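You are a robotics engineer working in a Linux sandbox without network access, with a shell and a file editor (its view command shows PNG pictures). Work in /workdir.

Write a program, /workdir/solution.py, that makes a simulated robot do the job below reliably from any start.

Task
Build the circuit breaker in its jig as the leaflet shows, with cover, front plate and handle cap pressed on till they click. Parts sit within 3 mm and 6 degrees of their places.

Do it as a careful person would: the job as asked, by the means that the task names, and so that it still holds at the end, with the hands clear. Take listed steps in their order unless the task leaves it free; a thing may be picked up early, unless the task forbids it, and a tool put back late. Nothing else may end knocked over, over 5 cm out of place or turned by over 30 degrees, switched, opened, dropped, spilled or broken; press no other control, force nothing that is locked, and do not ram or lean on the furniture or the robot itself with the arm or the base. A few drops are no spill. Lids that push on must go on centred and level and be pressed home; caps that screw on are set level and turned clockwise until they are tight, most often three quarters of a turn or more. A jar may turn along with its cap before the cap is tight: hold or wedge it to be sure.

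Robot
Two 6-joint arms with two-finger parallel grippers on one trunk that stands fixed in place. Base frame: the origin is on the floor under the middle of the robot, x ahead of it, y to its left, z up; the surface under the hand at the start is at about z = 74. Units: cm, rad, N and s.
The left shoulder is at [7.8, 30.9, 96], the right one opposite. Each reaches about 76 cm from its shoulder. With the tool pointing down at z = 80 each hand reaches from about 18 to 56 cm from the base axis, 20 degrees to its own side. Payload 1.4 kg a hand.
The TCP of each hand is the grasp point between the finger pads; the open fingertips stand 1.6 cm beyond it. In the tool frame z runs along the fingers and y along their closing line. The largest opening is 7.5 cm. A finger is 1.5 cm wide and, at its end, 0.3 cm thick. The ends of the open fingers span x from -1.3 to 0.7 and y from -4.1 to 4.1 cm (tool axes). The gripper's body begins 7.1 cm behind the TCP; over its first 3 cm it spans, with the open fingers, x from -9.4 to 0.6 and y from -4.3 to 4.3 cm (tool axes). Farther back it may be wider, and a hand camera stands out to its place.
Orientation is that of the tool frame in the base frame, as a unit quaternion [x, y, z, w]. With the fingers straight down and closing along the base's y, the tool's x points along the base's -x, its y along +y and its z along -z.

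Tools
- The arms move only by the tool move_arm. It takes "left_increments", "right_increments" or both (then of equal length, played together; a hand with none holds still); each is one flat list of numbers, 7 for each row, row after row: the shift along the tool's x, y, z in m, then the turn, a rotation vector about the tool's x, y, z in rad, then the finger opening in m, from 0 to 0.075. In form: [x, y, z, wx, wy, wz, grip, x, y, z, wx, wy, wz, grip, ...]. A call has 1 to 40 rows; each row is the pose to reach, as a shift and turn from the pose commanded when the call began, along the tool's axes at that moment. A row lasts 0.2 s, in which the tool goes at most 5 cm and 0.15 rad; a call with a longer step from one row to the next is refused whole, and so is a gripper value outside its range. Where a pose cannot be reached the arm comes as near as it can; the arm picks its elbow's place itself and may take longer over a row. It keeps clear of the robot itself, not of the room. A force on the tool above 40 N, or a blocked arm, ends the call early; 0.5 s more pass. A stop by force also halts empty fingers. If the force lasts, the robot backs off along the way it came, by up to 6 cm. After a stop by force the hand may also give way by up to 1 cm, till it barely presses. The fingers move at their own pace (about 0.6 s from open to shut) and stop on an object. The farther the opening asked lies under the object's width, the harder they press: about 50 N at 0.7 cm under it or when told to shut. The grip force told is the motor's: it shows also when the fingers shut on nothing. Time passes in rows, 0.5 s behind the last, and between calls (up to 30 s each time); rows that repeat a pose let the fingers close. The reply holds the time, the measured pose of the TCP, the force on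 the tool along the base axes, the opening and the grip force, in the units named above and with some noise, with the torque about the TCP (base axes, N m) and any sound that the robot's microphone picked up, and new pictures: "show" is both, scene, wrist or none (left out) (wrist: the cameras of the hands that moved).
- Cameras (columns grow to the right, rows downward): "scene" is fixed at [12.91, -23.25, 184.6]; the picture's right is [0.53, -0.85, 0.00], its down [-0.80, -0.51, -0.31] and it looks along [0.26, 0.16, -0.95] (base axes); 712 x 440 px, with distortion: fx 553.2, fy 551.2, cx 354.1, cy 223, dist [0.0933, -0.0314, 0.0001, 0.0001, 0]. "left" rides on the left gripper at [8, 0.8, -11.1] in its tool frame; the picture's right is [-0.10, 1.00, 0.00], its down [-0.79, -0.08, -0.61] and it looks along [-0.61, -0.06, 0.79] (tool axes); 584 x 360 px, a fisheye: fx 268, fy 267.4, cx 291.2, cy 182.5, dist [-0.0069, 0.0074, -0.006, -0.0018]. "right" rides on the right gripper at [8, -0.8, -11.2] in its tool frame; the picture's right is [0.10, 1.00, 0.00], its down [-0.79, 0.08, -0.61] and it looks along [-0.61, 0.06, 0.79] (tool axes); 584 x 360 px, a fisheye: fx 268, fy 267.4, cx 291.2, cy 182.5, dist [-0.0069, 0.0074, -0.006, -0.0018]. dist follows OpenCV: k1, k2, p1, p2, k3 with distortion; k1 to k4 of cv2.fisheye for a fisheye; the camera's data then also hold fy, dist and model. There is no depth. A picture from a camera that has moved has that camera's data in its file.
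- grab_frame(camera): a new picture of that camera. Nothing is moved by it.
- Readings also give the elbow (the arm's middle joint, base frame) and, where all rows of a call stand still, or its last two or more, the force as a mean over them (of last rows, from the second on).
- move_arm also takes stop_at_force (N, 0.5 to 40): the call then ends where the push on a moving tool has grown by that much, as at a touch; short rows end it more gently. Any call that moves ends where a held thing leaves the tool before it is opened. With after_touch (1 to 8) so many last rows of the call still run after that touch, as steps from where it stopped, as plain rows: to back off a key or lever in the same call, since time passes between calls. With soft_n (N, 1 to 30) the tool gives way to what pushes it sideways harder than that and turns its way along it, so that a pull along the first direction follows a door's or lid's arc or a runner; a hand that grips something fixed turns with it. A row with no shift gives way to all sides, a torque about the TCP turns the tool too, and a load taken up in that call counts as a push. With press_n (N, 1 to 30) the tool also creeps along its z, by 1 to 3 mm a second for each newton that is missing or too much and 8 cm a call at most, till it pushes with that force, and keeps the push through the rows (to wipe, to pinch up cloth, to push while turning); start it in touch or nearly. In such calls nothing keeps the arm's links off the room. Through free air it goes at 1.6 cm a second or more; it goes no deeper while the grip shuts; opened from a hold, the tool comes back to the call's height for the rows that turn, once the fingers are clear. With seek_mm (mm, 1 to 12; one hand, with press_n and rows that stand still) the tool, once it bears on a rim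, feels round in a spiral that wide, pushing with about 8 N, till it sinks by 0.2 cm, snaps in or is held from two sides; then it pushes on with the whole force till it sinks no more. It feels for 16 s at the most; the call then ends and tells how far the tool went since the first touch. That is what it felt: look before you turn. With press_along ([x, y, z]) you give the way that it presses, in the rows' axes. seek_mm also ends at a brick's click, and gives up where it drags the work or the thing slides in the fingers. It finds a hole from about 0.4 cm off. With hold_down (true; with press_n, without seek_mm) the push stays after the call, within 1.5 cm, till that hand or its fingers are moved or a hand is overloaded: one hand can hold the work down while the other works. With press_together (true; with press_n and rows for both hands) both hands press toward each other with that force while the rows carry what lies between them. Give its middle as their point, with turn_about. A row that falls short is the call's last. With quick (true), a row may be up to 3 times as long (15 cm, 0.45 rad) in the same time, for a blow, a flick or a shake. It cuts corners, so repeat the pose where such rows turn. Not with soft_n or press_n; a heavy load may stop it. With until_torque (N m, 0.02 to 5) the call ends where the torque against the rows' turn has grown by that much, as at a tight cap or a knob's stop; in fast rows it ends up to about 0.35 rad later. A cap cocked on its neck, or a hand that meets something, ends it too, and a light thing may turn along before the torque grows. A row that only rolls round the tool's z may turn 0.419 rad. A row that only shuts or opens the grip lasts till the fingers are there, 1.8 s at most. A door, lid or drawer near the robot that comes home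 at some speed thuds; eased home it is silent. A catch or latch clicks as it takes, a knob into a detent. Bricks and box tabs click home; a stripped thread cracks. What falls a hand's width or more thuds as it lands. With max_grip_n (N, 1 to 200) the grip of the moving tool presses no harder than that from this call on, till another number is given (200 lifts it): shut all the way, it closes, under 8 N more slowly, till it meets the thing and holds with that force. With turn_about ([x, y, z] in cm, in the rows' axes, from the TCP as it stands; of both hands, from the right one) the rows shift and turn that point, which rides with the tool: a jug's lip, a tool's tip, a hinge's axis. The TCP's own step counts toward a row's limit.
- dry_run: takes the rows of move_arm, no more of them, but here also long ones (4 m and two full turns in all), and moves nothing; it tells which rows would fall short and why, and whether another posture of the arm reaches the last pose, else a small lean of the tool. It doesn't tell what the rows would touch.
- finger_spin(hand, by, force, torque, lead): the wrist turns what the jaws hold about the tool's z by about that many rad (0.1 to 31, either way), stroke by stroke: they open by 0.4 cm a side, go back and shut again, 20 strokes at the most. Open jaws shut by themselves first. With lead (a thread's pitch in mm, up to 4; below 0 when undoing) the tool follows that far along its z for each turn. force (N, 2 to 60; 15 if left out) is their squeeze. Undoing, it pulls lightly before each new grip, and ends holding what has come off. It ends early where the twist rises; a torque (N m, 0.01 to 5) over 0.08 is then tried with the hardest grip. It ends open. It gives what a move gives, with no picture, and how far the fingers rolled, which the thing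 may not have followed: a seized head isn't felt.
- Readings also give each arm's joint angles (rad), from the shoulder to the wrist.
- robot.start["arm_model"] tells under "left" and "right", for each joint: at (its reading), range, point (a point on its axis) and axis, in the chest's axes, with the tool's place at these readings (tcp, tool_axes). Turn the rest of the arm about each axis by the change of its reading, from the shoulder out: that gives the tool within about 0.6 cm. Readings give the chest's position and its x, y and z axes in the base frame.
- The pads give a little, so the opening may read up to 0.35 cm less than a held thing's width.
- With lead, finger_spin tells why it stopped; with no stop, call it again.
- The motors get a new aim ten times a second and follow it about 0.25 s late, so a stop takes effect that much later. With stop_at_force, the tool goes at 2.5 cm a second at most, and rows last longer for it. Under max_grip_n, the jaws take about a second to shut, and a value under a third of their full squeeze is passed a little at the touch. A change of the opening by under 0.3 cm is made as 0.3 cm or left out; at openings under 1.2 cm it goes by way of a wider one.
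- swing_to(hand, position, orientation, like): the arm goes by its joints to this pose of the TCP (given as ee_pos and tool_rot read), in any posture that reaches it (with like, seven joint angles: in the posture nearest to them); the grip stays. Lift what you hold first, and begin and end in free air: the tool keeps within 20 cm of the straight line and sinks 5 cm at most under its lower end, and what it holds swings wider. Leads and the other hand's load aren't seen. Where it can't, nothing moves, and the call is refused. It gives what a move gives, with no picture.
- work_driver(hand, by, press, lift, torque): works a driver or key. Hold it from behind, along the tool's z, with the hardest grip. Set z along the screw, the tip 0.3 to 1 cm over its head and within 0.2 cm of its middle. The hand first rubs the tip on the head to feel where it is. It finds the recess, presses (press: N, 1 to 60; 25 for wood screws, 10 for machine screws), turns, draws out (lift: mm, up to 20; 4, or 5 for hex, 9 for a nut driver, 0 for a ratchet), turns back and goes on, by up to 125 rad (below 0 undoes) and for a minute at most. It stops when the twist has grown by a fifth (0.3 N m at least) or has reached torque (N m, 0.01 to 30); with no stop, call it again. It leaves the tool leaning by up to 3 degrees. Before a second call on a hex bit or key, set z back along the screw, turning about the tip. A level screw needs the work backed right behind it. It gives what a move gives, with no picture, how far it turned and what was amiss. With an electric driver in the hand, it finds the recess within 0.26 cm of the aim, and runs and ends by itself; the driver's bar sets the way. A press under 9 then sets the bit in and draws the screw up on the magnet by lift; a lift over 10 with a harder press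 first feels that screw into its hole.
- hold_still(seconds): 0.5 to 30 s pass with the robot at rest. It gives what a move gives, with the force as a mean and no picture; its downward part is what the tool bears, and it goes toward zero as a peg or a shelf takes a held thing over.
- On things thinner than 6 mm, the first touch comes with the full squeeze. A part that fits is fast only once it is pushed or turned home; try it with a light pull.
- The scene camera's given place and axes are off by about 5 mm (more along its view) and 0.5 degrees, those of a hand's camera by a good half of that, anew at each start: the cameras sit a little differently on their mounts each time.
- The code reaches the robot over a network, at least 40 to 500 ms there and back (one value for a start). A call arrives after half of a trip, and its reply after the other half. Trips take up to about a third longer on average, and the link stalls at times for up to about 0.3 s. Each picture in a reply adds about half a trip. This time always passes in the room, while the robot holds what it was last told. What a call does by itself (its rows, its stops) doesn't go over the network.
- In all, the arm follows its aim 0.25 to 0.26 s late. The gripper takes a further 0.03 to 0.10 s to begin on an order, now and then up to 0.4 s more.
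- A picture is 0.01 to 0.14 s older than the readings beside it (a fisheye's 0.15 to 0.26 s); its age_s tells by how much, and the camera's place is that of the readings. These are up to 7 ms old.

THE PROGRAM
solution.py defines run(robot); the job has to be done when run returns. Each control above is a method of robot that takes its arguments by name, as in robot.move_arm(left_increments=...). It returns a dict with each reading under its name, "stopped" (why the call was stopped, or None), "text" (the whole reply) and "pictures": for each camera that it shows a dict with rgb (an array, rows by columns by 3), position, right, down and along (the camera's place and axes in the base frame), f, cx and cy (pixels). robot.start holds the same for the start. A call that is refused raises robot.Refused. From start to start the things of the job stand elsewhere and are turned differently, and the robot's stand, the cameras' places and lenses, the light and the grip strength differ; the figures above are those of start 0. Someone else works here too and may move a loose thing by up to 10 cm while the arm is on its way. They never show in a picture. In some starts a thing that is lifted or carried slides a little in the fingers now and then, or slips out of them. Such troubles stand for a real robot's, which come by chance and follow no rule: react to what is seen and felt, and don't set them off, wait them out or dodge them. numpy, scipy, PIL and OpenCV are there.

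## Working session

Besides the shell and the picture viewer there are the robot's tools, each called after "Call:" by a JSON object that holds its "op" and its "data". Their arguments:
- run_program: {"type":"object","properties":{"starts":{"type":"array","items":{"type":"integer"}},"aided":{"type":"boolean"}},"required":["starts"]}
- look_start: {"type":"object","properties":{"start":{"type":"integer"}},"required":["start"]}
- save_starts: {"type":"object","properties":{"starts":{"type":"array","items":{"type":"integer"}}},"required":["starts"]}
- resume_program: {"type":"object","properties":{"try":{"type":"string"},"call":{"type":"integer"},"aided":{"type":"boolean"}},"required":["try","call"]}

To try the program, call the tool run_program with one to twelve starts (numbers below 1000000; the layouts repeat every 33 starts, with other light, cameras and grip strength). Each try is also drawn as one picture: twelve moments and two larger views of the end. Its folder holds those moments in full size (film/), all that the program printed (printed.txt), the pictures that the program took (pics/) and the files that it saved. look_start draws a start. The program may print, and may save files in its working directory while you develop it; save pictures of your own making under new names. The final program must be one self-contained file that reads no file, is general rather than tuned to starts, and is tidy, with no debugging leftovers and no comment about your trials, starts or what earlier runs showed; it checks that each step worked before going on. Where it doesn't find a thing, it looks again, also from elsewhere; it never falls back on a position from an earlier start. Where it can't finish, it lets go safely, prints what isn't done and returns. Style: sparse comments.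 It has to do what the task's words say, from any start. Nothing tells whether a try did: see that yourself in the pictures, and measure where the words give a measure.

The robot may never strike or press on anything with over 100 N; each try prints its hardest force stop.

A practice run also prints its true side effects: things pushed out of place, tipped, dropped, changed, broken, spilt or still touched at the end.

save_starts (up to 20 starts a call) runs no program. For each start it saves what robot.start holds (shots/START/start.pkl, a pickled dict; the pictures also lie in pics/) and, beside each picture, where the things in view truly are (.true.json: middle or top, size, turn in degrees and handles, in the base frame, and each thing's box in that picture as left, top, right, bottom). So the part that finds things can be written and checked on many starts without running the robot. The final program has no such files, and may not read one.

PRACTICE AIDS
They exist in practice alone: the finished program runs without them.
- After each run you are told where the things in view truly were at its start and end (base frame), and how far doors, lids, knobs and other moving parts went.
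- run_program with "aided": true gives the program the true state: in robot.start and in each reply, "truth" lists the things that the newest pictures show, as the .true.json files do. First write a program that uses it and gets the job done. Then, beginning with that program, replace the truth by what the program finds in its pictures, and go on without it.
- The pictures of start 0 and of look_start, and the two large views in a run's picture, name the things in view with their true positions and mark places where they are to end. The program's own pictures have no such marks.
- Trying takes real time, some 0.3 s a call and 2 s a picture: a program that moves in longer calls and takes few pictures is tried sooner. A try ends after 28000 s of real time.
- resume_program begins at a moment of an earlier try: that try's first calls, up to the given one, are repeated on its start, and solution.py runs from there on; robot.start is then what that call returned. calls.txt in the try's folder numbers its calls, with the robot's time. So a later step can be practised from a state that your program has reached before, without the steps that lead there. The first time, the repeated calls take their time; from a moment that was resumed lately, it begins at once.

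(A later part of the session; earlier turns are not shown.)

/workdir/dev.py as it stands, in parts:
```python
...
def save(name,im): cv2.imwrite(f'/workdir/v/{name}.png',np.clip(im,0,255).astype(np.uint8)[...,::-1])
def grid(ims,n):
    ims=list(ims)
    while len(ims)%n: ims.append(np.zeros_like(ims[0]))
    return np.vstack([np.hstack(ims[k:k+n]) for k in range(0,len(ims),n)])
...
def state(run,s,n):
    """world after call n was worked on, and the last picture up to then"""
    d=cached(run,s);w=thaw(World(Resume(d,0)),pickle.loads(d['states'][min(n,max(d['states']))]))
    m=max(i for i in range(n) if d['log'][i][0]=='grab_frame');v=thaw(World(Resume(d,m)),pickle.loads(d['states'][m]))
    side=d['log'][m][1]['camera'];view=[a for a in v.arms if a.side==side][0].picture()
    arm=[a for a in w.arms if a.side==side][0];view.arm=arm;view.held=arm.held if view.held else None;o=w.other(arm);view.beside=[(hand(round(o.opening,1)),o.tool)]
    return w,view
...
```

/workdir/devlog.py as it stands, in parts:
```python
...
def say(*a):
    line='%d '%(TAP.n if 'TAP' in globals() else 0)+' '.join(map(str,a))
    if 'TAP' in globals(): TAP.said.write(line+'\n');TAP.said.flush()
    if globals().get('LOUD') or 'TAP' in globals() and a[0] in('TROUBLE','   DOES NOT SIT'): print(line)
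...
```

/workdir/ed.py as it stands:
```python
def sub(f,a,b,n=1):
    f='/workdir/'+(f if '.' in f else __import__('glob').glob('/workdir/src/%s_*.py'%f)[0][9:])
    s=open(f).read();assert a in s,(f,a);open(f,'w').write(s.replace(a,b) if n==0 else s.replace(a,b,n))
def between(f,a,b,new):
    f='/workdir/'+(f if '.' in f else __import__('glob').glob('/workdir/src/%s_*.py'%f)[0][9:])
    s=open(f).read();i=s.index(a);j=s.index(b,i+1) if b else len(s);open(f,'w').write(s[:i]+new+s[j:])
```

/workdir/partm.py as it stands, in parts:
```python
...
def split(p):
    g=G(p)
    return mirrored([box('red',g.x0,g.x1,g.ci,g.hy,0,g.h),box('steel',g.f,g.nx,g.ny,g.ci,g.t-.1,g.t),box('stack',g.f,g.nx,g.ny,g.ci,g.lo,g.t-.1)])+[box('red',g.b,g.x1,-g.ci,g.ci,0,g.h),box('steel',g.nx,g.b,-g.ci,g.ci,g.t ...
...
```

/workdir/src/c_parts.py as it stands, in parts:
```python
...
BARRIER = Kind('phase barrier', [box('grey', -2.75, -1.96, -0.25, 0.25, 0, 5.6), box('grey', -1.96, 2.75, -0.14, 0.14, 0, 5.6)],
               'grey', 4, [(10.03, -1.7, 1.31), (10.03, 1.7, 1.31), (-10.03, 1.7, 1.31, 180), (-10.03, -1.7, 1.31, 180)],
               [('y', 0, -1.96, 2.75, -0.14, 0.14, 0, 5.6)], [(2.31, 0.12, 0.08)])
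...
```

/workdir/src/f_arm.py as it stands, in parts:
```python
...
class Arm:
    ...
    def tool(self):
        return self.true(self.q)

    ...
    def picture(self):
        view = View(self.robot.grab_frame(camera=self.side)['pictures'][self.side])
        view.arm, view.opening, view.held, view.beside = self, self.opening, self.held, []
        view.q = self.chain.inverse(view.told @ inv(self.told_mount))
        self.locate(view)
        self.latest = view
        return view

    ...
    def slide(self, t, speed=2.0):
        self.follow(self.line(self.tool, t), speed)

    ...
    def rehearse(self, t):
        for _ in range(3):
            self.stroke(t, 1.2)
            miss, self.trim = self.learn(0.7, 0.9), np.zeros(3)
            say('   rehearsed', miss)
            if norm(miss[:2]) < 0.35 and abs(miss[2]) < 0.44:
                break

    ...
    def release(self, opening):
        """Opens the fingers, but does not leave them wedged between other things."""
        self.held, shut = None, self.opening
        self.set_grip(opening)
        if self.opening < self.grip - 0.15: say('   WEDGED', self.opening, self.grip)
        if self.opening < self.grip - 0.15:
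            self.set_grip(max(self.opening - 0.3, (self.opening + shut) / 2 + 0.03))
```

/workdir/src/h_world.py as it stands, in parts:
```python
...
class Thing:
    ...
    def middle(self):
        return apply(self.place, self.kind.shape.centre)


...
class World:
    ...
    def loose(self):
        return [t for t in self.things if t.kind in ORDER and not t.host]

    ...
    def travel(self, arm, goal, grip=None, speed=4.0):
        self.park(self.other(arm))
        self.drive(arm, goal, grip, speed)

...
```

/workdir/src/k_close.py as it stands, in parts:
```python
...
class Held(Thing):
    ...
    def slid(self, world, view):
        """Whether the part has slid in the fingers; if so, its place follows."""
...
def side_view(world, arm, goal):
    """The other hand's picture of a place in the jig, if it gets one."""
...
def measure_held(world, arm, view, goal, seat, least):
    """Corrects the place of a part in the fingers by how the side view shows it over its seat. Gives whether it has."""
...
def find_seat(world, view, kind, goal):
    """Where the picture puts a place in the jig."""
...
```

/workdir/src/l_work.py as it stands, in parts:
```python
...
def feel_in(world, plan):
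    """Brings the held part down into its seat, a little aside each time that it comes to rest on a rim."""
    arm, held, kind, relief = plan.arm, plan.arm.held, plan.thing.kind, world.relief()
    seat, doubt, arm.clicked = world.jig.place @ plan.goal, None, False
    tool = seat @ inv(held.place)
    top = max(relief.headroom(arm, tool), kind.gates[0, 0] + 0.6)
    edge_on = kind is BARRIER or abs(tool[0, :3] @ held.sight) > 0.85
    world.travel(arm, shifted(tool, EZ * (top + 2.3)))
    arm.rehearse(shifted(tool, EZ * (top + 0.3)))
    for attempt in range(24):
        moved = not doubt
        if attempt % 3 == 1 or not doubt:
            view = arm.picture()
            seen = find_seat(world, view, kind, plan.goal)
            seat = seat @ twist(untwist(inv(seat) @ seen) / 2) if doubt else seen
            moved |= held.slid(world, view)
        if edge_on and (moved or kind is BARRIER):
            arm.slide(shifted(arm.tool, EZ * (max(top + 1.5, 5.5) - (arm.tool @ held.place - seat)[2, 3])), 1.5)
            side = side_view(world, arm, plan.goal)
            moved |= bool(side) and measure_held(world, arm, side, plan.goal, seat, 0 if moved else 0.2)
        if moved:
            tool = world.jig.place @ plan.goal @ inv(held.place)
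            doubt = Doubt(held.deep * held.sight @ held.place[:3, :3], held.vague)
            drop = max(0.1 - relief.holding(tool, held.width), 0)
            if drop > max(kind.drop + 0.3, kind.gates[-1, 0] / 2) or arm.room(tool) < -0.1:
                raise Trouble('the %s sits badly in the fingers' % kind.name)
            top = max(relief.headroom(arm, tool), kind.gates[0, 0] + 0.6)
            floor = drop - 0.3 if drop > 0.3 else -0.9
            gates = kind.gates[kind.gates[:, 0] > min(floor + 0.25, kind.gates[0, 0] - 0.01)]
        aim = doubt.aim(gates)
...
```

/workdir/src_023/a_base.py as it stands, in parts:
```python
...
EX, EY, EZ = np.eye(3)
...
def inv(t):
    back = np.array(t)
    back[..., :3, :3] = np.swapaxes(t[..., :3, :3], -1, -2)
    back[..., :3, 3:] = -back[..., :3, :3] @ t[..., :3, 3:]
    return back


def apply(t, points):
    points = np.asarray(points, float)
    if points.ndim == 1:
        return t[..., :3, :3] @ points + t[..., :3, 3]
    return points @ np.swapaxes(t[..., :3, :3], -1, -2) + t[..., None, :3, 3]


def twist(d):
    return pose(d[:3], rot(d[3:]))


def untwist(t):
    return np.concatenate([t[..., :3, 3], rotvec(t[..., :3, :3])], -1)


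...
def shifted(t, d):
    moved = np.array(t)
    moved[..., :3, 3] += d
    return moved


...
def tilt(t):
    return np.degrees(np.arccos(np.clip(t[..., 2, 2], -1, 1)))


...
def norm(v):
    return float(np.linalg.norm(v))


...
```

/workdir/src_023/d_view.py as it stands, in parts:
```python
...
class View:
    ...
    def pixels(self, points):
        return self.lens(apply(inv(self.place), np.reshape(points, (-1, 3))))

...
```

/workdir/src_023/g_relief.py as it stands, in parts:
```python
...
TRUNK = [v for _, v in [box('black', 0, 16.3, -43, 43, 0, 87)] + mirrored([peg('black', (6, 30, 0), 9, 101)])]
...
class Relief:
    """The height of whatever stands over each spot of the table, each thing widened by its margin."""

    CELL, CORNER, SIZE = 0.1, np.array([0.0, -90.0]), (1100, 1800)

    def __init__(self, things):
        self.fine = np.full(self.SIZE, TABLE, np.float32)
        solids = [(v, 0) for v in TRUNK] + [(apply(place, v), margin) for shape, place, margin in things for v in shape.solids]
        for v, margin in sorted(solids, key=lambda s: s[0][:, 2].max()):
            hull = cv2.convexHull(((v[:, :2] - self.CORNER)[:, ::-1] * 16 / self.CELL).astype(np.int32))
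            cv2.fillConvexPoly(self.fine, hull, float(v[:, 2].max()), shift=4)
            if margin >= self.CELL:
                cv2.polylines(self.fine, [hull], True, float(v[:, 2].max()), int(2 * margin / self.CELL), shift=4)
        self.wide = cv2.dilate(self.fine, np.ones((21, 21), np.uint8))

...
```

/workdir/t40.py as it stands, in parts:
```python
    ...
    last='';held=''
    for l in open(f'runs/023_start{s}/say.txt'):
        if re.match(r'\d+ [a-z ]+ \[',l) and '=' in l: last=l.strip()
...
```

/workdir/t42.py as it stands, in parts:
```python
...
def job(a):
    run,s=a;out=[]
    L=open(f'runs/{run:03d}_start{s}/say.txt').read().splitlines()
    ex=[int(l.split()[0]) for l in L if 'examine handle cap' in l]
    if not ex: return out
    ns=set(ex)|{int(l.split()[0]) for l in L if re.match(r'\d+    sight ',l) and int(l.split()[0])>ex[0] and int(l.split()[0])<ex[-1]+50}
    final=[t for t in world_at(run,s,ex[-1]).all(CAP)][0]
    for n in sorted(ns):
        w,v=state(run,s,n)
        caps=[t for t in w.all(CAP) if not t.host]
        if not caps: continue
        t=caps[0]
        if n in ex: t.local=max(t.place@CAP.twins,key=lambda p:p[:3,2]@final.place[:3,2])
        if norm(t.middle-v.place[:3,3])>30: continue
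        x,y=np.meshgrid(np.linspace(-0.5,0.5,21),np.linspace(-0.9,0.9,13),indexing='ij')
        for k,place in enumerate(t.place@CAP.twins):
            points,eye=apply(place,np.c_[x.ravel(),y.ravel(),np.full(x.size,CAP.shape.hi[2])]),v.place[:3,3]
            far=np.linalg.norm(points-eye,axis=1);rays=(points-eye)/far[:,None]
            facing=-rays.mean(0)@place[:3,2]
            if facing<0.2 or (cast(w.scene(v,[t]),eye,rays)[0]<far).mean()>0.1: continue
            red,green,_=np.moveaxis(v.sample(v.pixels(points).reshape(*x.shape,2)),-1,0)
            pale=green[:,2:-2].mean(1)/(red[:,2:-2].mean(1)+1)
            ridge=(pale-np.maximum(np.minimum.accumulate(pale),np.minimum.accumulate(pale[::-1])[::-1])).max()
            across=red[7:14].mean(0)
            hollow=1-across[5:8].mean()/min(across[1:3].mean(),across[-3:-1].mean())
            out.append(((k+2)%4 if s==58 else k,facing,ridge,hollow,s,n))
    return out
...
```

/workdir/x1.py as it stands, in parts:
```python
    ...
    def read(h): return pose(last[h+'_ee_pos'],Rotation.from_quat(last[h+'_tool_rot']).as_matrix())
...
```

```bash
cd /workdir && python3 - <<'E'
from ed import *
sub('f','self.grip - 0.15','self.grip - 0.08',0)
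sub('g','''        solids = [(v, 0) for v in TRUNK] + [(apply(place, v), margin) for shape, place, margin in things for v in shape.solids]
''','''        solids = [(v, 0) for v in TRUNK] + [(apply(place, v) + EZ * margin * (margin > self.CELL), margin)
                                            for shape, place, margin in things for v in shape.solids]
''')
sub('g','each thing widened by its margin','each thing grown by its margin')
between('l','    edge_on = kind is BARRIER or','        if moved:\n','''    edge_on = kind is BARRIER or abs(tool[0, :3] @ held.sight) > 0.74
    world.travel(arm, shifted(tool, EZ * (top + 2.3)))
    arm.rehearse(shifted(tool, EZ * (top + 0.3)))

    def hover():
        arm.slide(shifted(arm.tool, EZ * (max(top + 1.5, 5.5) - (arm.tool @ held.place - seat)[2, 3])), 1.5)

    for attempt in range(24):
        moved = not doubt
        if kind is BARRIER:
            hover()
        if attempt % 3 == 1 or not doubt:
            view = arm.picture()
            seen = find_seat(world, view, kind, plan.goal)
            seat = seat @ twist(untwist(inv(seat) @ seen) / 2) if doubt else seen
            moved |= held.slid(world, view)
        if edge_on and moved and kind is not BARRIER:
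            hover()
        if edge_on and moved or kind is BARRIER:
            side = side_view(world, arm, plan.goal)
            moved |= bool(side) and measure_held(world, arm, side, plan.goal, seat, 0 if moved else 0.2)
''')
E
./py <<'E'
import dev;dev.LOUD=False
from dev import *
import re
# own-view jig fits at barrier seats: first look (rehearsed height) vs hover
for s in (27,30,39,41,43,44,49,55,35):
    L=open(f'runs/023_start{s}/say.txt').read().splitlines();o=[]
    for i,l in enumerate(L):
        if re.match(r'\d+ phase barrier \[',l):
            js=[x for x in L[i:i+25] if re.match(r'\d+    jig',x)][:1]
            if js: o.append(('F' if '[10.03' in l else 'N')+' '.join(js[0].split()[2:4])+re.sub(' +',' ',js[0].split('[')[1]).replace('] ',''))
    print(s,' | '.join(o))
E
time python3 t19.py | cut -c1-330
```

```text
27 F0.94 216 0.03 -0.1 -0.03 | F0.76 251-0.1 -0.04 0.17 | F0.87 191-0.2 -0. 0.04 | N0.74 7120.15 0.06 0.09 | N0.71 733 0.13 -0. 0.06
30 F0.87 248-0.07 -0.14 -0.04 | F0.97 221-0.05 -0.11 -0.02 | N0.63 756 0.05 -0.08 0.03 | N0.54 714 0.01 -0.08 0.04
39 F0.94 325-0.01 -0.11 -0.01 | F0.99 224 0.03 -0.11 -0.01 | N0.77 649 0.01 -0.11 0.25 | N0.51 631 0.12 -0.05 -0.03
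41 F0.93 2140.01 0.02 0.12 | F0.87 313-0.03 -0.05 0.09 | N0.75 636 0.1 -0.01 0.02 | N0.77 6620.04 0.04 0.05
43 F0.92 317 0.01 -0.08 -0.04 | F0.89 213 0.02 -0.13 0.01 | N0.70 704 0.07 -0.01 -0.  | N0.78 584-0.05 -0.02 0.12
44 F0.86 262-0.05 -0.08 0.09 | F0.98 219 0. -0.09 0.08 | N0.79 652-0.02 -0.21 0.13 | N0.54 575 0.1 -0.03 -0.04
49 F0.94 262-0.07 -0.1 0.03 | F0.98 208 0. -0.07 0.03 | N0.72 481-0.04 -0.02 0.11 | N0.71 5260. 0.05 0.08
55 F0.90 267-0. -0.09 -0.02 | F0.89 207-0.1 0.06 0.09 | N0.74 710 0.15 -0. 0.07 | N0.65 758 0.06 -0.03 -0. 
35 F0.91 2680.05 0.06 0.02 | F0.98 221 0.01 0.01 -0.  | N0.70 711 0.12 -0.03 0.07 | N0.67 7420.08 0.01 0.09
45 -5 l40c(-0.8,3.7)=4.7 <az71 el38 d42 gap11> | l35c(-0.8,3.3)=3.3 <az72 el38 d42 gap11> | l0c(0.4,3.5)=0.6 <az62 el38 d37 gap9> | l-10c(-0.2,3.5)=0.7 <az75 el38 d42 gap13> 8s
45 -15 r35c(-0.8,3.3)=3.1 <az-90 el19 d31 gap10> | r40c(-0.8,3.7)=4.0 <az-90 el19 d31 gap10> | l-10f(1.0,3.5)=1.9 <NONE> | l-20f(-0.8,4.1)=2.0 <NONE> 6s
50 -10 l-50f(1.6,2.3)>40c(-0.8,3.7)@38,7,90=8.3 <az-90 el9 d31 gap12> | l-50f(1.6,2.3)>40c(-0.8,3.7)@38,7,90=8.3 <az-90 el9 d31 gap12> | l-20c(-0.2,3.5)=1.3 <az73 el38 d42 gap11> | l-30c(-0.2,3.7)=2.2 <az71 el38 d42 gap10> 17s
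40 -20 r20c(-0.2,3.5)=1.2 <az-90 el28 d36 gap12> | r20c(-0.8,3.5)=1.8 <az-90 el28 d36 gap12> | l-20f(-0.8,4.1)=1.9 <NONE> | l-60f(2.2,4.5)>20f(-1.4,4.9)@46,0,90=13.3 <az-83 el38 d37 gap11> 11s
50 -20 r35c(-0.8,3.3)=3.3 <az-90 el-1 d26 gap9> | r40c(-0.8,3.7)=4.6 <az-90 el-1 d26 gap9> | l-30f(1.6,3.3)=3.9 <NONE> | l-60c(0.4,4.5)=11.3 <NONE> 6s
45 -10 r45c(-0.8,4.9)=5.8 <az-90 el19 d31 gap10> | l40c(-1.4,4.1)=7.3 <az70 el38 d42 gap10> | l-10c(-0.2,3.5)=0.8 <az74 el38 d42 gap13> | l-20c(-0.2,3.5)=1.3 <az73 el38 d42 gap11> 11s
40 -10 r40c(-0.2,3.7)=3.5 <az-90 el38 d37 gap10> | l35c(-0.8,3.3)=3.6 <az71 el38 d42 gap11> | l0c(0.4,3.5)=0.6 <az76 el38 d42 gap13> | l-10c(-0.2,3.5)=0.8 <NONE> 6s
55 -5 l-45f(1.6,2.3)>40c(-1.4,4.1)@38,7,90=9.3 <az-73 el19 d31 gap9> | l-45c(2.2,2.7)>45c(-1.4,4.9)@30,0,90=10.7 <az-72 el28 d36 gap11> | l-20c(-0.2,3.5)=1.7 <az73 el38 d42 gap12> | l-20c(2.2,3.3)=4.3 <NONE> 10s
56.5 -6 l-40f(1.6,2.3)>45c(-1.4,4.9)@38,7,90=9.8 <az-73 el19 d31 gap9> | l-45c(2.2,2.7)>45c(-1.4,4.7)@30,0,90=12.2 <az-72 el19 d31 gap9> | l-20c(-0.2,3.5)=4.7 <az73 el38 d42 gap11> | r-10c(-0.2,3.5)=0.7 <az-76 el38 d42 gap12> | it cannot be taken hold of where it lies 11s
40 -15 r30c(-0.2,3.7)=2.1 <az-90 el28 d36 gap12> | r35c(-0.2,3.9)=2.7 <az-90 el38 d37 gap9> | l-10f(-0.8,3.7)=1.0 <NONE> | l-20f(-1.4,4.1)=1.4 <NONE> 7s
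40 -5 l35c(-0.8,3.3)=2.9 <az90 el28 d36 gap12> | l30c(-0.2,3.7)=2.1 <az72 el38 d42 gap11> | l0c(0.4,3.5)=0.6 <az77 el38 d42 gap13> | l0c(0.4,3.5)=0.6 <az76 el38 d42 gap13> 6s
50 -5 l-50f(1.6,2.3)>40c(-0.8,3.7)@38,7,90=8.3 <az-90 el-1 d31 gap14> | l45c(-0.8,4.9)=6.2 <az71 el38 d42 gap11> | l-10c(-0.2,3.5)=0.7 <az74 el38 d42 gap13> | l-20c(-0.2,3.5)=1.2 <az73 el38 d42 gap12> 13s
50 -15 r45c(-0.8,4.9)=5.9 <az-90 el-1 d26 gap9> | l-50f(1.6,2.3)>40c(-0.8,3.7)@38,7,90=8.3 <az-90 el9 d31 gap12> | l-35c(-0.8,3.9)=2.8 <az71 el38 d42 gap11> | l-30f(1.6,3.3)=3.4 <az69 el38 d37 gap8> 9s
real	2m0.692s
user	2m6.833s
sys	0m0.976s
```

```bash
cd /workdir && sed -n 48,215p src/i_find.py
```

```text
    return any(sight_jig(world, view, t, 3) for _, view, t in sorted(found, key=lambda f: -f[0])[:4])


def survey(world):
    """Pictures of the whole table, and of the jig from several sides to learn the errors of the arms."""
    views = []
    for arm in world.arms[::-1]:
        mine = [v for x, y in SURVEY[arm.side] for v in world.look(arm, (x, y, TABLE), 31)]
        find_mount(arm, mine)
        if not world.all(JIG) and not find_jig(world, mine):
            mine += [v for y in (-30, -10, 10) for v in world.look(arm, (46, y, TABLE), 36, 30)]
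            if not find_jig(world, mine):
                raise Trouble('the jig is not to be seen')
        jig = world.jig
        for far, roll, lean in ((28, 0, 0), (24, 80, 0), (22, 0, 20), (24, -80, 0)):
            for view in world.look(arm, jig.middle, far, roll, lean):
                sight_jig(world, view, jig.place, 7)
                mine.append(view)
        views += mine
    return views


CELL = 0.25
GROUND = np.stack(np.meshgrid(np.arange(16, 90, CELL), np.arange(-76, 60, CELL), [TABLE], indexing='ij'), -1)[:, :, 0]


def clutter(world, views, height):
    """For each spot of the table, the share of the views in which something unknown shows there in place of the mat."""
    mat, other, points = np.zeros(GROUND.shape[:2]), np.zeros(GROUND.shape[:2]), GROUND + (0, 0, height)
    for view in views:
        view.arm.locate(view)
        eye, (h, w) = view.place[:3, 3], view.rgb.shape[:2]
        coarse = np.stack(np.meshgrid(np.arange(0, w, 3), np.arange(0, h, 3)), -1)
        known = (cast(world.scene(view), eye, view.rays(coarse))[3] >= 0).reshape(coarse.shape[:2])
        known = cv2.dilate(known.astype(np.uint8), np.ones((3, 3), np.uint8))
        uv, far = view.pixels(points).reshape(*mat.shape, 2), np.linalg.norm(points - eye, axis=2)
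        weight = (view.inside(uv) & (far < 52) & (view.sample(uv / 3, known) == 0)) * (30 / far) ** 4
        r, g, b = np.moveaxis(view.sample(uv) + 6, -1, 0)
        green = (g > 1.28 * r) & (g > 1.08 * b) & (g < 1.6 * b) & (g > 45)
        mat, other = mat + weight * green, other + weight * ~green
    return (other / (mat + other + 0.02)).astype(np.float32), (mat / (mat + other + 0.02)).astype(np.float32)


def find_leaflet(world, views):
    other, mat = clutter(world, views, 0.3)
    u, v = np.meshgrid(np.arange(-52, 53) * CELL, np.arange(-100, 101) * CELL, indexing='ij')
    found = []
    for angle in np.radians(np.arange(-24, 25, 1.0)):
        x, y = u * np.cos(angle) + v * np.sin(angle), np.abs(v * np.cos(angle) - u * np.sin(angle))
        mask = (np.abs(x) < 2) * (y < 21) * np.sign(x) + (x > 0) * (x < 2) * (np.abs(y - 21.3) < 2) * np.sign(21.3 - y) * 3
        match = cv2.matchTemplate(other - mat, mask.astype(np.float32), cv2.TM_CCORR) / np.abs(mask).sum()
        i, j = np.unravel_index(match.argmax(), match.shape)
        found.append((match[i, j], pose(GROUND[i + 52, j + 100], rot(EZ * angle))))
    score, place = max(found, key=lambda f: f[0])
    if score > 0.45:
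        world.things.append(Thing(LEAFLET, place))


def inland(mat):
    """How far each spot lies within the outline of the mat."""
    table = np.zeros(mat.shape, np.uint8)
    plain = cv2.erode((mat > 0.7).astype(np.uint8), np.ones((5, 5), np.uint8))
    pieces = cv2.findContours(plain, cv2.RETR_EXTERNAL, cv2.CHAIN_APPROX_SIMPLE)[0]
    if pieces:
        least = max(map(cv2.contourArea, pieces)) / 10
        cv2.fillConvexPoly(table, cv2.convexHull(np.vstack([p for p in pieces if cv2.contourArea(p) >= least])), 1)
    return cv2.distanceTransform(table, cv2.DIST_L2, 3) * CELL


def blobs(world, views, margin=0.7):
    """Spots on the mat where something stands that is not known yet."""
    other, mat = clutter(world, views, 0.5)
    within = inland(mat)
    other = np.maximum(other * (within > 1), 0.8 * clutter(world, views, 4)[0] * (within > 4))
    other *= np.min([np.linalg.norm((GROUND - arm.chain.base)[..., :2], axis=2) for arm in world.arms], 0) < 78
    for leaflet in world.all(LEAFLET):
        x, y, _ = np.moveaxis(apply(inv(leaflet.place), GROUND), -1, 0)
        other *= (x < -margin) | (np.abs(y) > 22.3 + margin)
    smooth, wide, spots = cv2.GaussianBlur(other, (0, 0), 3), cv2.GaussianBlur(other, (0, 0), 8), []
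    smooth += wide
    while len(spots) < 60 and smooth.max() > 0.45:
        i, j = np.unravel_index(smooth.argmax(), smooth.shape)
        spots.append(GROUND[i, j])
        cv2.circle(smooth, (int(j), int(i)), int(12 + 30 * max(wide[i, j] - 0.6, 0)), 0, -1)
    return spots


def clearest(world, views, point, radius, skip=()):
    probes = point + np.array([(0, 0, 0), (1, 0, 0), (-1, 0, 0), (0, 1, 0), (0, -1, 0)]) * radius * 0.7
    ranks = []
    for view in views:
        eye = view.place[:3, 3]
        far = np.linalg.norm(probes - eye, axis=1)
        clear = view.inside(view.pixels(probes)) & (far < 56)
        if clear.any():
            clear &= cast(world.scene(view, skip), eye, (probes - eye) / far[:, None])[0] > far - 0.5
        ranks.append(clear.mean() ** 2 * 20 / far[0] * (clear.mean() > 0.5))
    return [views[i] for i in np.argsort(ranks)[::-1] if ranks[i] > 0]


def shows(view, paint, point, radius):
    steps = np.linspace(-radius, radius, 41) * view.focal[0] / norm(point - view.place[:3, 3])
    seen = hues(view.sample(view.pixels(point) + np.stack(np.meshgrid(steps, steps), -1)))
    return (np.minimum(misfit(seen, paint, 0), misfit(seen, paint, 1)) < 0.8).mean() * 4 * radius ** 2 > 0.5


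def judge(world, thing, views, reach=0.7, skip=()):
    """How well the views agree with a thing, by colours and by edges, and each view's fit."""
    shape, scores, fits = thing.kind.shape, [], []
    for view in views:
        hidden = world.scene(view, [thing, *skip])
        likeness, guess = search(view, shape, [thing.place], reach, hidden)[0]
        fit = Fit(view, [(shape, thing.place)] + hidden, 0, (0.6, 0.6, 0.15, 0.008, 0.008, 0.15), (4, 3, 2, 2), guess=guess)
        scores.append(likeness + fit.score)
        fits.append(fit)
    return np.mean(scores), fits


def recognise(world, views, kind, spot, reach, rests, skip=()):
    """The best reading of what stands at a spot as a thing of this kind: (score, thing, sightings)."""
    shape, best, tried = kind.shape, (0, None, []), []
    views = clearest(world, views, spot + EZ * 1.5, shape.radius, skip)[:3]
    if not any(shows(view, kind.marker, spot + EZ * 1.5, shape.radius + reach / 2) for view in views):
        return best
    for view, rest in itertools.product(views[:2], rests):
        poses = [turn(EZ, a) @ rest for a in range(0, 360, 15)]
        poses = [shifted(t, spot - apply(t, shape.centre) * (1, 1, 0)) for t in poses]
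        found = search(view, shape, poses, reach, world.scene(view, skip))
        for likeness, t in found[:6]:
            t = grounded(view, shape, t, rest)
            if likeness > max(found[0][0] - 0.2, best[0] - 1.25, 0.1) and not any(alike(kind, t, u, 1.2, 0.4) for u in tried):
                tried.append(t)
                thing = Thing(kind, t)
                thing.local = grounded(view, shape, judge(world, thing, [view], 0.3, skip)[1][0].place, rest)
                score, fits = judge(world, thing, views, 1.0, skip)
                if score > best[0]:
                    best = score, thing, [Sighting(v, thing, f) for v, f in zip(views, fits) if f.score > 0.5]
        if not tried and rest is rests[-1]:
            break
    return best


def alike(kind, a, b, length, angle):
    steps = untwist(inv(a) @ b @ np.array(kind.turns))
    return ((np.linalg.norm(steps[:, :3], axis=1) < length) & (np.linalg.norm(steps[:, 3:], axis=1) < angle)).any()


def observe(world, view, things, farthest=36):
    """Adds what the view tells about these things to the calibration."""
    view.arm.locate(view)
    for thing in things:
        if norm(thing.middle - view.place[:3, 3]) < farthest and view.inside(view.pixels(thing.middle))[0]:
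            fit = world.fit(view, thing)
            if fit.score > 0.6 and fit.seen > 12:
                world.sightings.append(Sighting(view, thing, fit))


def footprint(thing):
    return cv2.convexHull(apply(thing.place, thing.kind.shape.points)[:, :2].astype(np.float32))


def overlap(a, b):
    return cv2.intersectConvexConvex(footprint(a), footprint(b))[0] > 0.25 * min(cv2.contourArea(footprint(t)) for t in (a, b))


def missing(world):
    held = [arm.held.kind for arm in world.arms if arm.held]
    return [k for k in [RACK] + ORDER if len(world.all(k)) + held.count(k) < k.count]
```

```bash
cd /workdir && sed -n 216,260p src/i_find.py; for s in 1 2 3 4 6 7 12 19 22 32; do echo -n "$s: "; grep -h "DROPPED\|looked again" runs/022_start$s/say.txt | awk '/DROPPED/{d=1;next} d{printf "%s ",$1;d=0}'; done; grep -n -A22 "^class Kind" src/c_parts.py | cut -c1-170
```

```text
def detect(world, views, fallen=False):
    """Finds the things that are still missing in these views."""
    for least in (1.2, 1.0, 0.85):
        kinds = [k for k in missing(world) if k is not BARRIER or fallen]
        if not kinds:
            return
        found = []
        for spot, kind in itertools.product(blobs(world, views), kinds):
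            rests = kind.rests if fallen or kind is CAP else kind.rests[:1]
            found.append(recognise(world, views, FULL_RACK if kind is RACK else kind, spot, 1.5 + kind.shape.radius * 0.4, rests))
        for score, thing, sightings in sorted(found, key=lambda f: -f[0]):
            if thing and thing.kind is FULL_RACK:
                thing.kind = RACK
            if score > least and thing.kind in missing(world) and not any(
                    overlap(thing, t) for t in world.things if t.kind is not LEAFLET):
                world.things.append(thing)
                world.sightings += sightings
                if thing.kind is RACK:
                    slots = turn(EZ, 180 * (abs(heading(thing.place)) > 90))
                    world.things += [Thing(BARRIER, slots @ seat, thing) for seat in RACK.seats]
        world.solve(3)


def take_stock(world):
    views = survey(world)
    find_leaflet(world, views)
    detect(world, views)
    for _ in range(2):
        world.sightings = [s for s in world.sightings if s.thing.kind is JIG]
        for view in views:
            observe(world, view, [t for t in world.things if t.kind not in (JIG, LEAFLET) and not t.host])
        world.solve(3)
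    for arm in world.arms[::-1]:
        for view in world.look(arm, world.jig.middle, 32, 0, 40):
            sight_jig(world, view, world.jig.place, 2)
    world.inland = inland(clutter(world, views, 0)[1])
    return views
1: 55 101 2: 54 108 3: 55 4: 54 145 6: 55 100 7: 55 153 12: 56 101 19: 54 180 22: 54 134 32: 68 144 45:class Kind:
46-    """What a thing looks like, where it belongs and how it may be held.
47-
48-    seats: places in the jig. holds: (closing axes, reluctance, bounds of the block that is held).
49-    gates: (height over the seat at which it meets a guide, play along x, play along y). drop: how far it may slide in
50-    by itself. host: the part that it goes onto. twins: (axis, angles) of the turns after which it looks much the same.
51-    """
52-
53-    def __init__(self, name, solids, marker, count=1, seats=(), holds=(), gates=(), drop=0.0, turns=(0,), host=None,
54-                 clicks=False, twins=None, label=None):
55-        self.name, self.shape, self.marker, self.count = name, Shape(solids), PAINTS.index(marker), count
56-        self.seats = [pose(s[:3]) @ turn(EZ, s[3] if len(s) > 3 else 0) for s in seats]
57-        self.holds, self.gates, self.drop, self.host, self.clicks, self.label = holds, np.array(gates), drop, host, clicks, label
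58-        self.turns, middle = [turn(EZ, a) for a in turns], pose(self.shape.centre)
59-        self.twins = twins and np.array([middle @ turn(twins[0], a) @ inv(middle) for a in twins[1]])
60-        bounds = np.array([(v.min(0), v.max(0)) for v in self.shape.solids])
61-        bulk = np.ptp(bounds, axis=1).prod(1)
62-        self.balance = bulk @ bounds.mean(1) / bulk.sum()
63-        faces = np.unique(ConvexHull(self.shape.points).equations.round(4), axis=0)
64-        heights = -faces[:, :3] @ self.balance - faces[:, 3]
65-        stable = (heights[:, None] * (faces[:, :3] @ faces[:, :3].T) <= heights + 1e-3).all(1)
66-        self.rests = [np.eye(4)]
67-        for face in faces[stable & (heights < 1.5 * self.balance[2])]:
```

```bash
cd /workdir && ./py <<'E'
import dev;dev.LOUD=False
from dev import *
import re
ims=[]
for s in (1,2,3,4,6,7,12,19,22,32):
    k=0
    for l in open(f'runs/022_start{s}/say.txt'):
        if re.match(r'\d+    sight ',l) and k<2:
            n=int(l.split()[0]);w,v=state(22,s,n)
            ts=[t for t in w.loose() if t.kind is BARRIER]
            if not ts: continue
            t=min(ts,key=lambda t:norm(t.middle-v.tool[:3,3]))
            if norm(t.middle-v.tool[:3,3])>12: continue
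            c=v.pixels(t.middle[None])[0].astype(int);k+=1
            im=np.pad(v.rgb,((90,90),(90,90),(0,0)))[c[1]+90-75:c[1]+90+75,c[0]+90-75:c[0]+90+75]
            im=cv2.resize(255*(im/255)**.8,(300,300),interpolation=cv2.INTER_CUBIC)
            cv2.putText(im,'%d:%d t%.0f'%(s,n,tilt(t.place)),(5,20),0,.6,(255,255,0),2)
            ims.append(im)
save('a',grid(ims[:15],5))
E
```

```text
Traceback (most recent call last):
  File "/workdir/q_13686.py", line 17, in <module>
    im=cv2.resize(255*(im/255)**.8,(300,300),interpolation=cv2.INTER_CUBIC)
cv2.error: OpenCV(4.12.0) /io/opencv/modules/imgproc/src/resize.cpp:4208: error: (-215:Assertion failed) !ssize.empty() in function 'resize'
```

View /workdir/v/a.png

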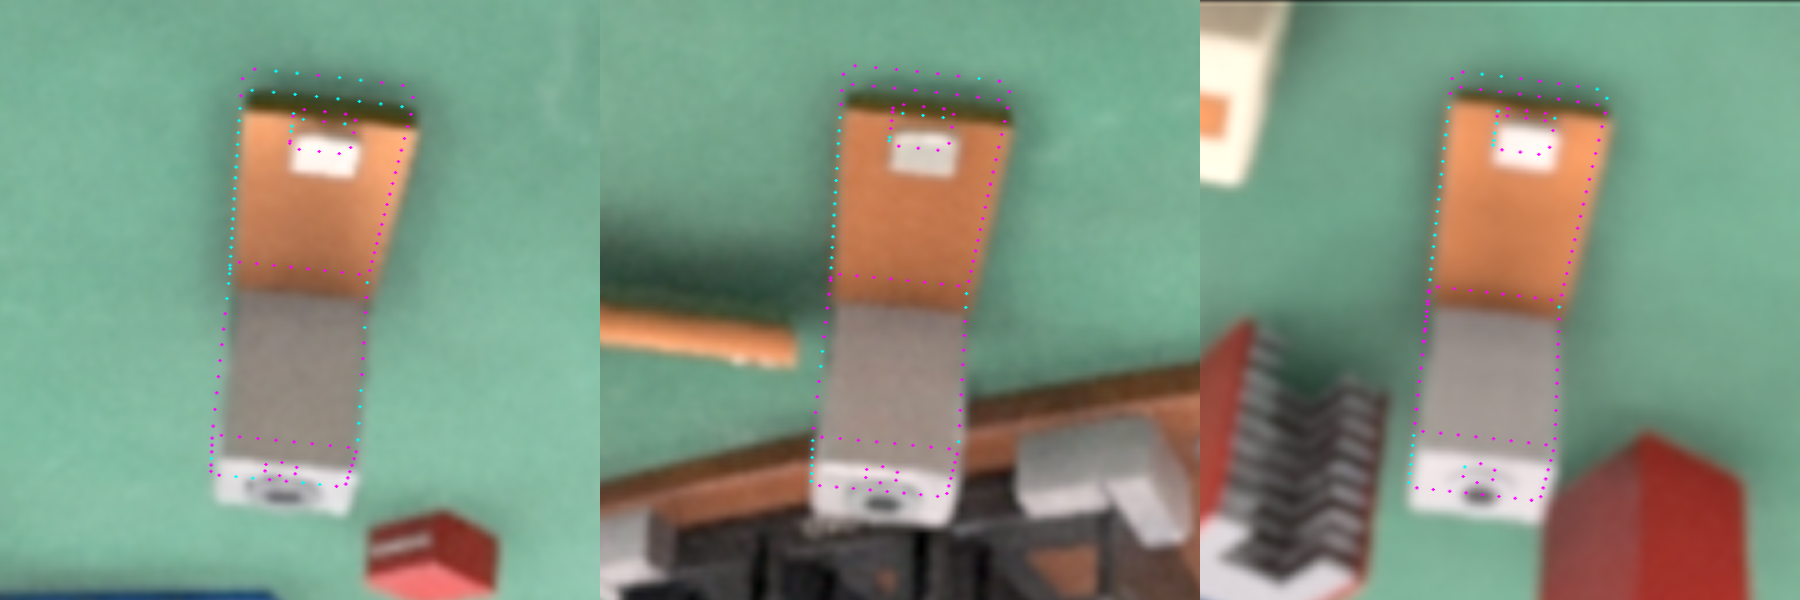

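```bash
cd /workdir && cat >> dev.py <<'E'
def crop(v,p,half=75,size=300,text=''):
    c=v.pixels(np.array(p,float)[None])[0]
    im=cv2.getRectSubPix(v.rgb.astype(np.float32),(2*half,2*half),(float(c[0]),float(c[1])))
    im=cv2.resize(255*(im/255)**.8,(size,size),interpolation=cv2.INTER_CUBIC)
    cv2.putText(im,text,(5,20),0,.6,(255,255,0),2);return im
E
./py <<'E'
import dev;dev.LOUD=False
from dev import *
import re
ims=[]
for s in (1,2,3,4,6,7,12,19,22,32):
    k=0
    for l in open(f'runs/022_start{s}/say.txt'):
        if re.match(r'\d+    sight ',l) and k<2:
            n=int(l.split()[0]);w,v=state(22,s,n)
            ts=[t for t in w.loose() if t.kind is BARRIER]
            if not ts: continue
            t=min(ts,key=lambda t:norm(t.middle-v.tool[:3,3]))
            if norm(t.middle-v.tool[:3,3])>12: continue
            k+=1
            ims.append(crop(v,t.middle,75,300,'%d:%d t%.0f'%(s,n,tilt(t.place))))
save('a',grid(ims[:15],5))
E
```

```text
(no output)
```

View /workdir/v/a.png

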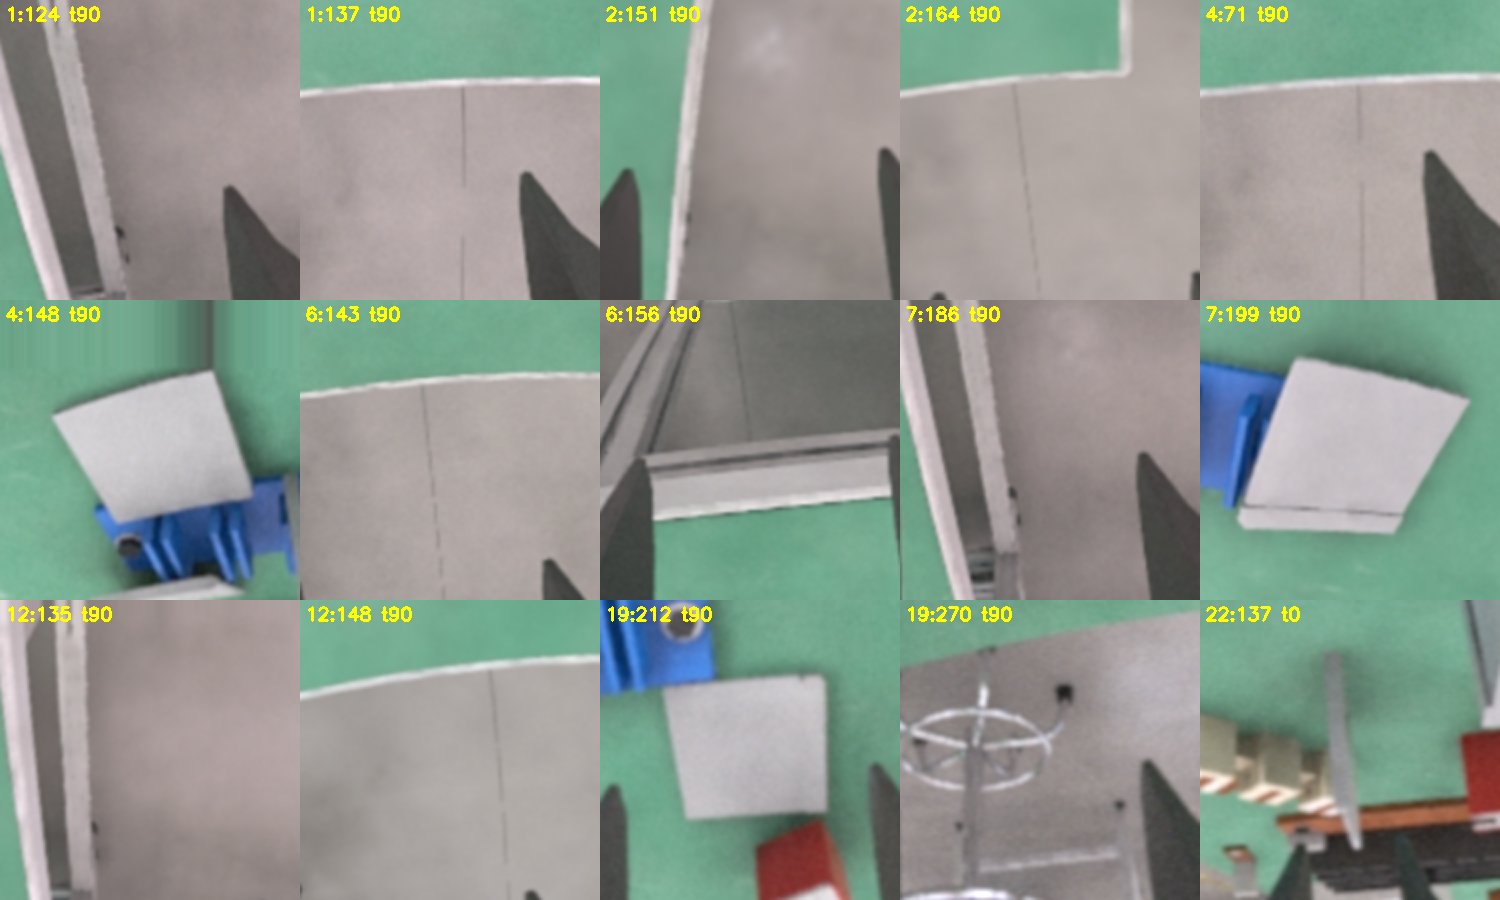

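```bash
cd /workdir && grep -n "Fit(" src/*.py | grep -v ", 0, \|, 0,$" | cut -c1-150; grep -n -A8 "^def grounded" src/i_find.py; grep -n -A26 "^def cast" src/b_shape.py | cut -c1-150; sed -n 67,73p src/c_parts.py
```

```text
8:def grounded(view, shape, t, rest=np.eye(4)):
9-    """The place on the table, on the same line of sight."""
10-    eye, middle = view.place[:3, 3], apply(t, shape.centre)
11-    level = turn(EZ, heading(t @ inv(rest))) @ rest
12-    height = TABLE + apply(rest, shape.centre)[2]
13-    return shifted(level, eye + (middle - eye) * (height - eye[2]) / (middle[2] - eye[2]) - apply(level, shape.centre))
14-
15-
16-def find_mount(arm, views):
104:def cast(things, origin, rays):
105-    """Depth, paint, upward part of the normal and thing met by each ray; the mat where none is met."""
106-    n = len(rays)
107-    depth, paint, which = np.full(n, 1e4), np.zeros(n, int), np.full(n, -1)
108-    normal = np.tile(EZ, (n, 1))
109-    for k, (shape, t) in enumerate(things):
110-        to = apply(t, shape.centre) - origin
111-        near = np.flatnonzero(to @ to - np.maximum(rays @ to, 0) ** 2 < shape.radius ** 2)
112-        for part in np.array_split(near, len(near) // 2000 + 1) if len(near) else ():
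113-            d, face = shape.cast(apply(inv(t), origin), rays[part] @ t[:3, :3])
114-            hit = d < depth[part]
115-            i, face = part[hit], face[hit]
116-            depth[i], paint[i], which[i] = d[hit], shape.paints[face], k
117-            normal[i] = shape.planes[face, :3] @ t[:3, :3].T
118-    return depth, paint, normal, which
119-
120-
121-def tone(paint, normal):
122-    up = np.clip(normal[:, 2:], 0, 1)
123-    return TONES[paint, 0] * up + TONES[paint, 1] * (1 - up)
124-
        for face in faces[stable & (heights < 1.5 * self.balance[2])]:
            if all(rest[2, :3] @ face[:3] > -0.95 for rest in self.rests):
                axis = np.cross(EZ, face[:3]) if face[2] < 0.999 else EY
                self.rests.append(pose((0, 0, -face[3]), rot(axis / norm(axis) * np.arccos(-face[2]))))


JIG = Kind('jig', jig_solids(), 'board')
```

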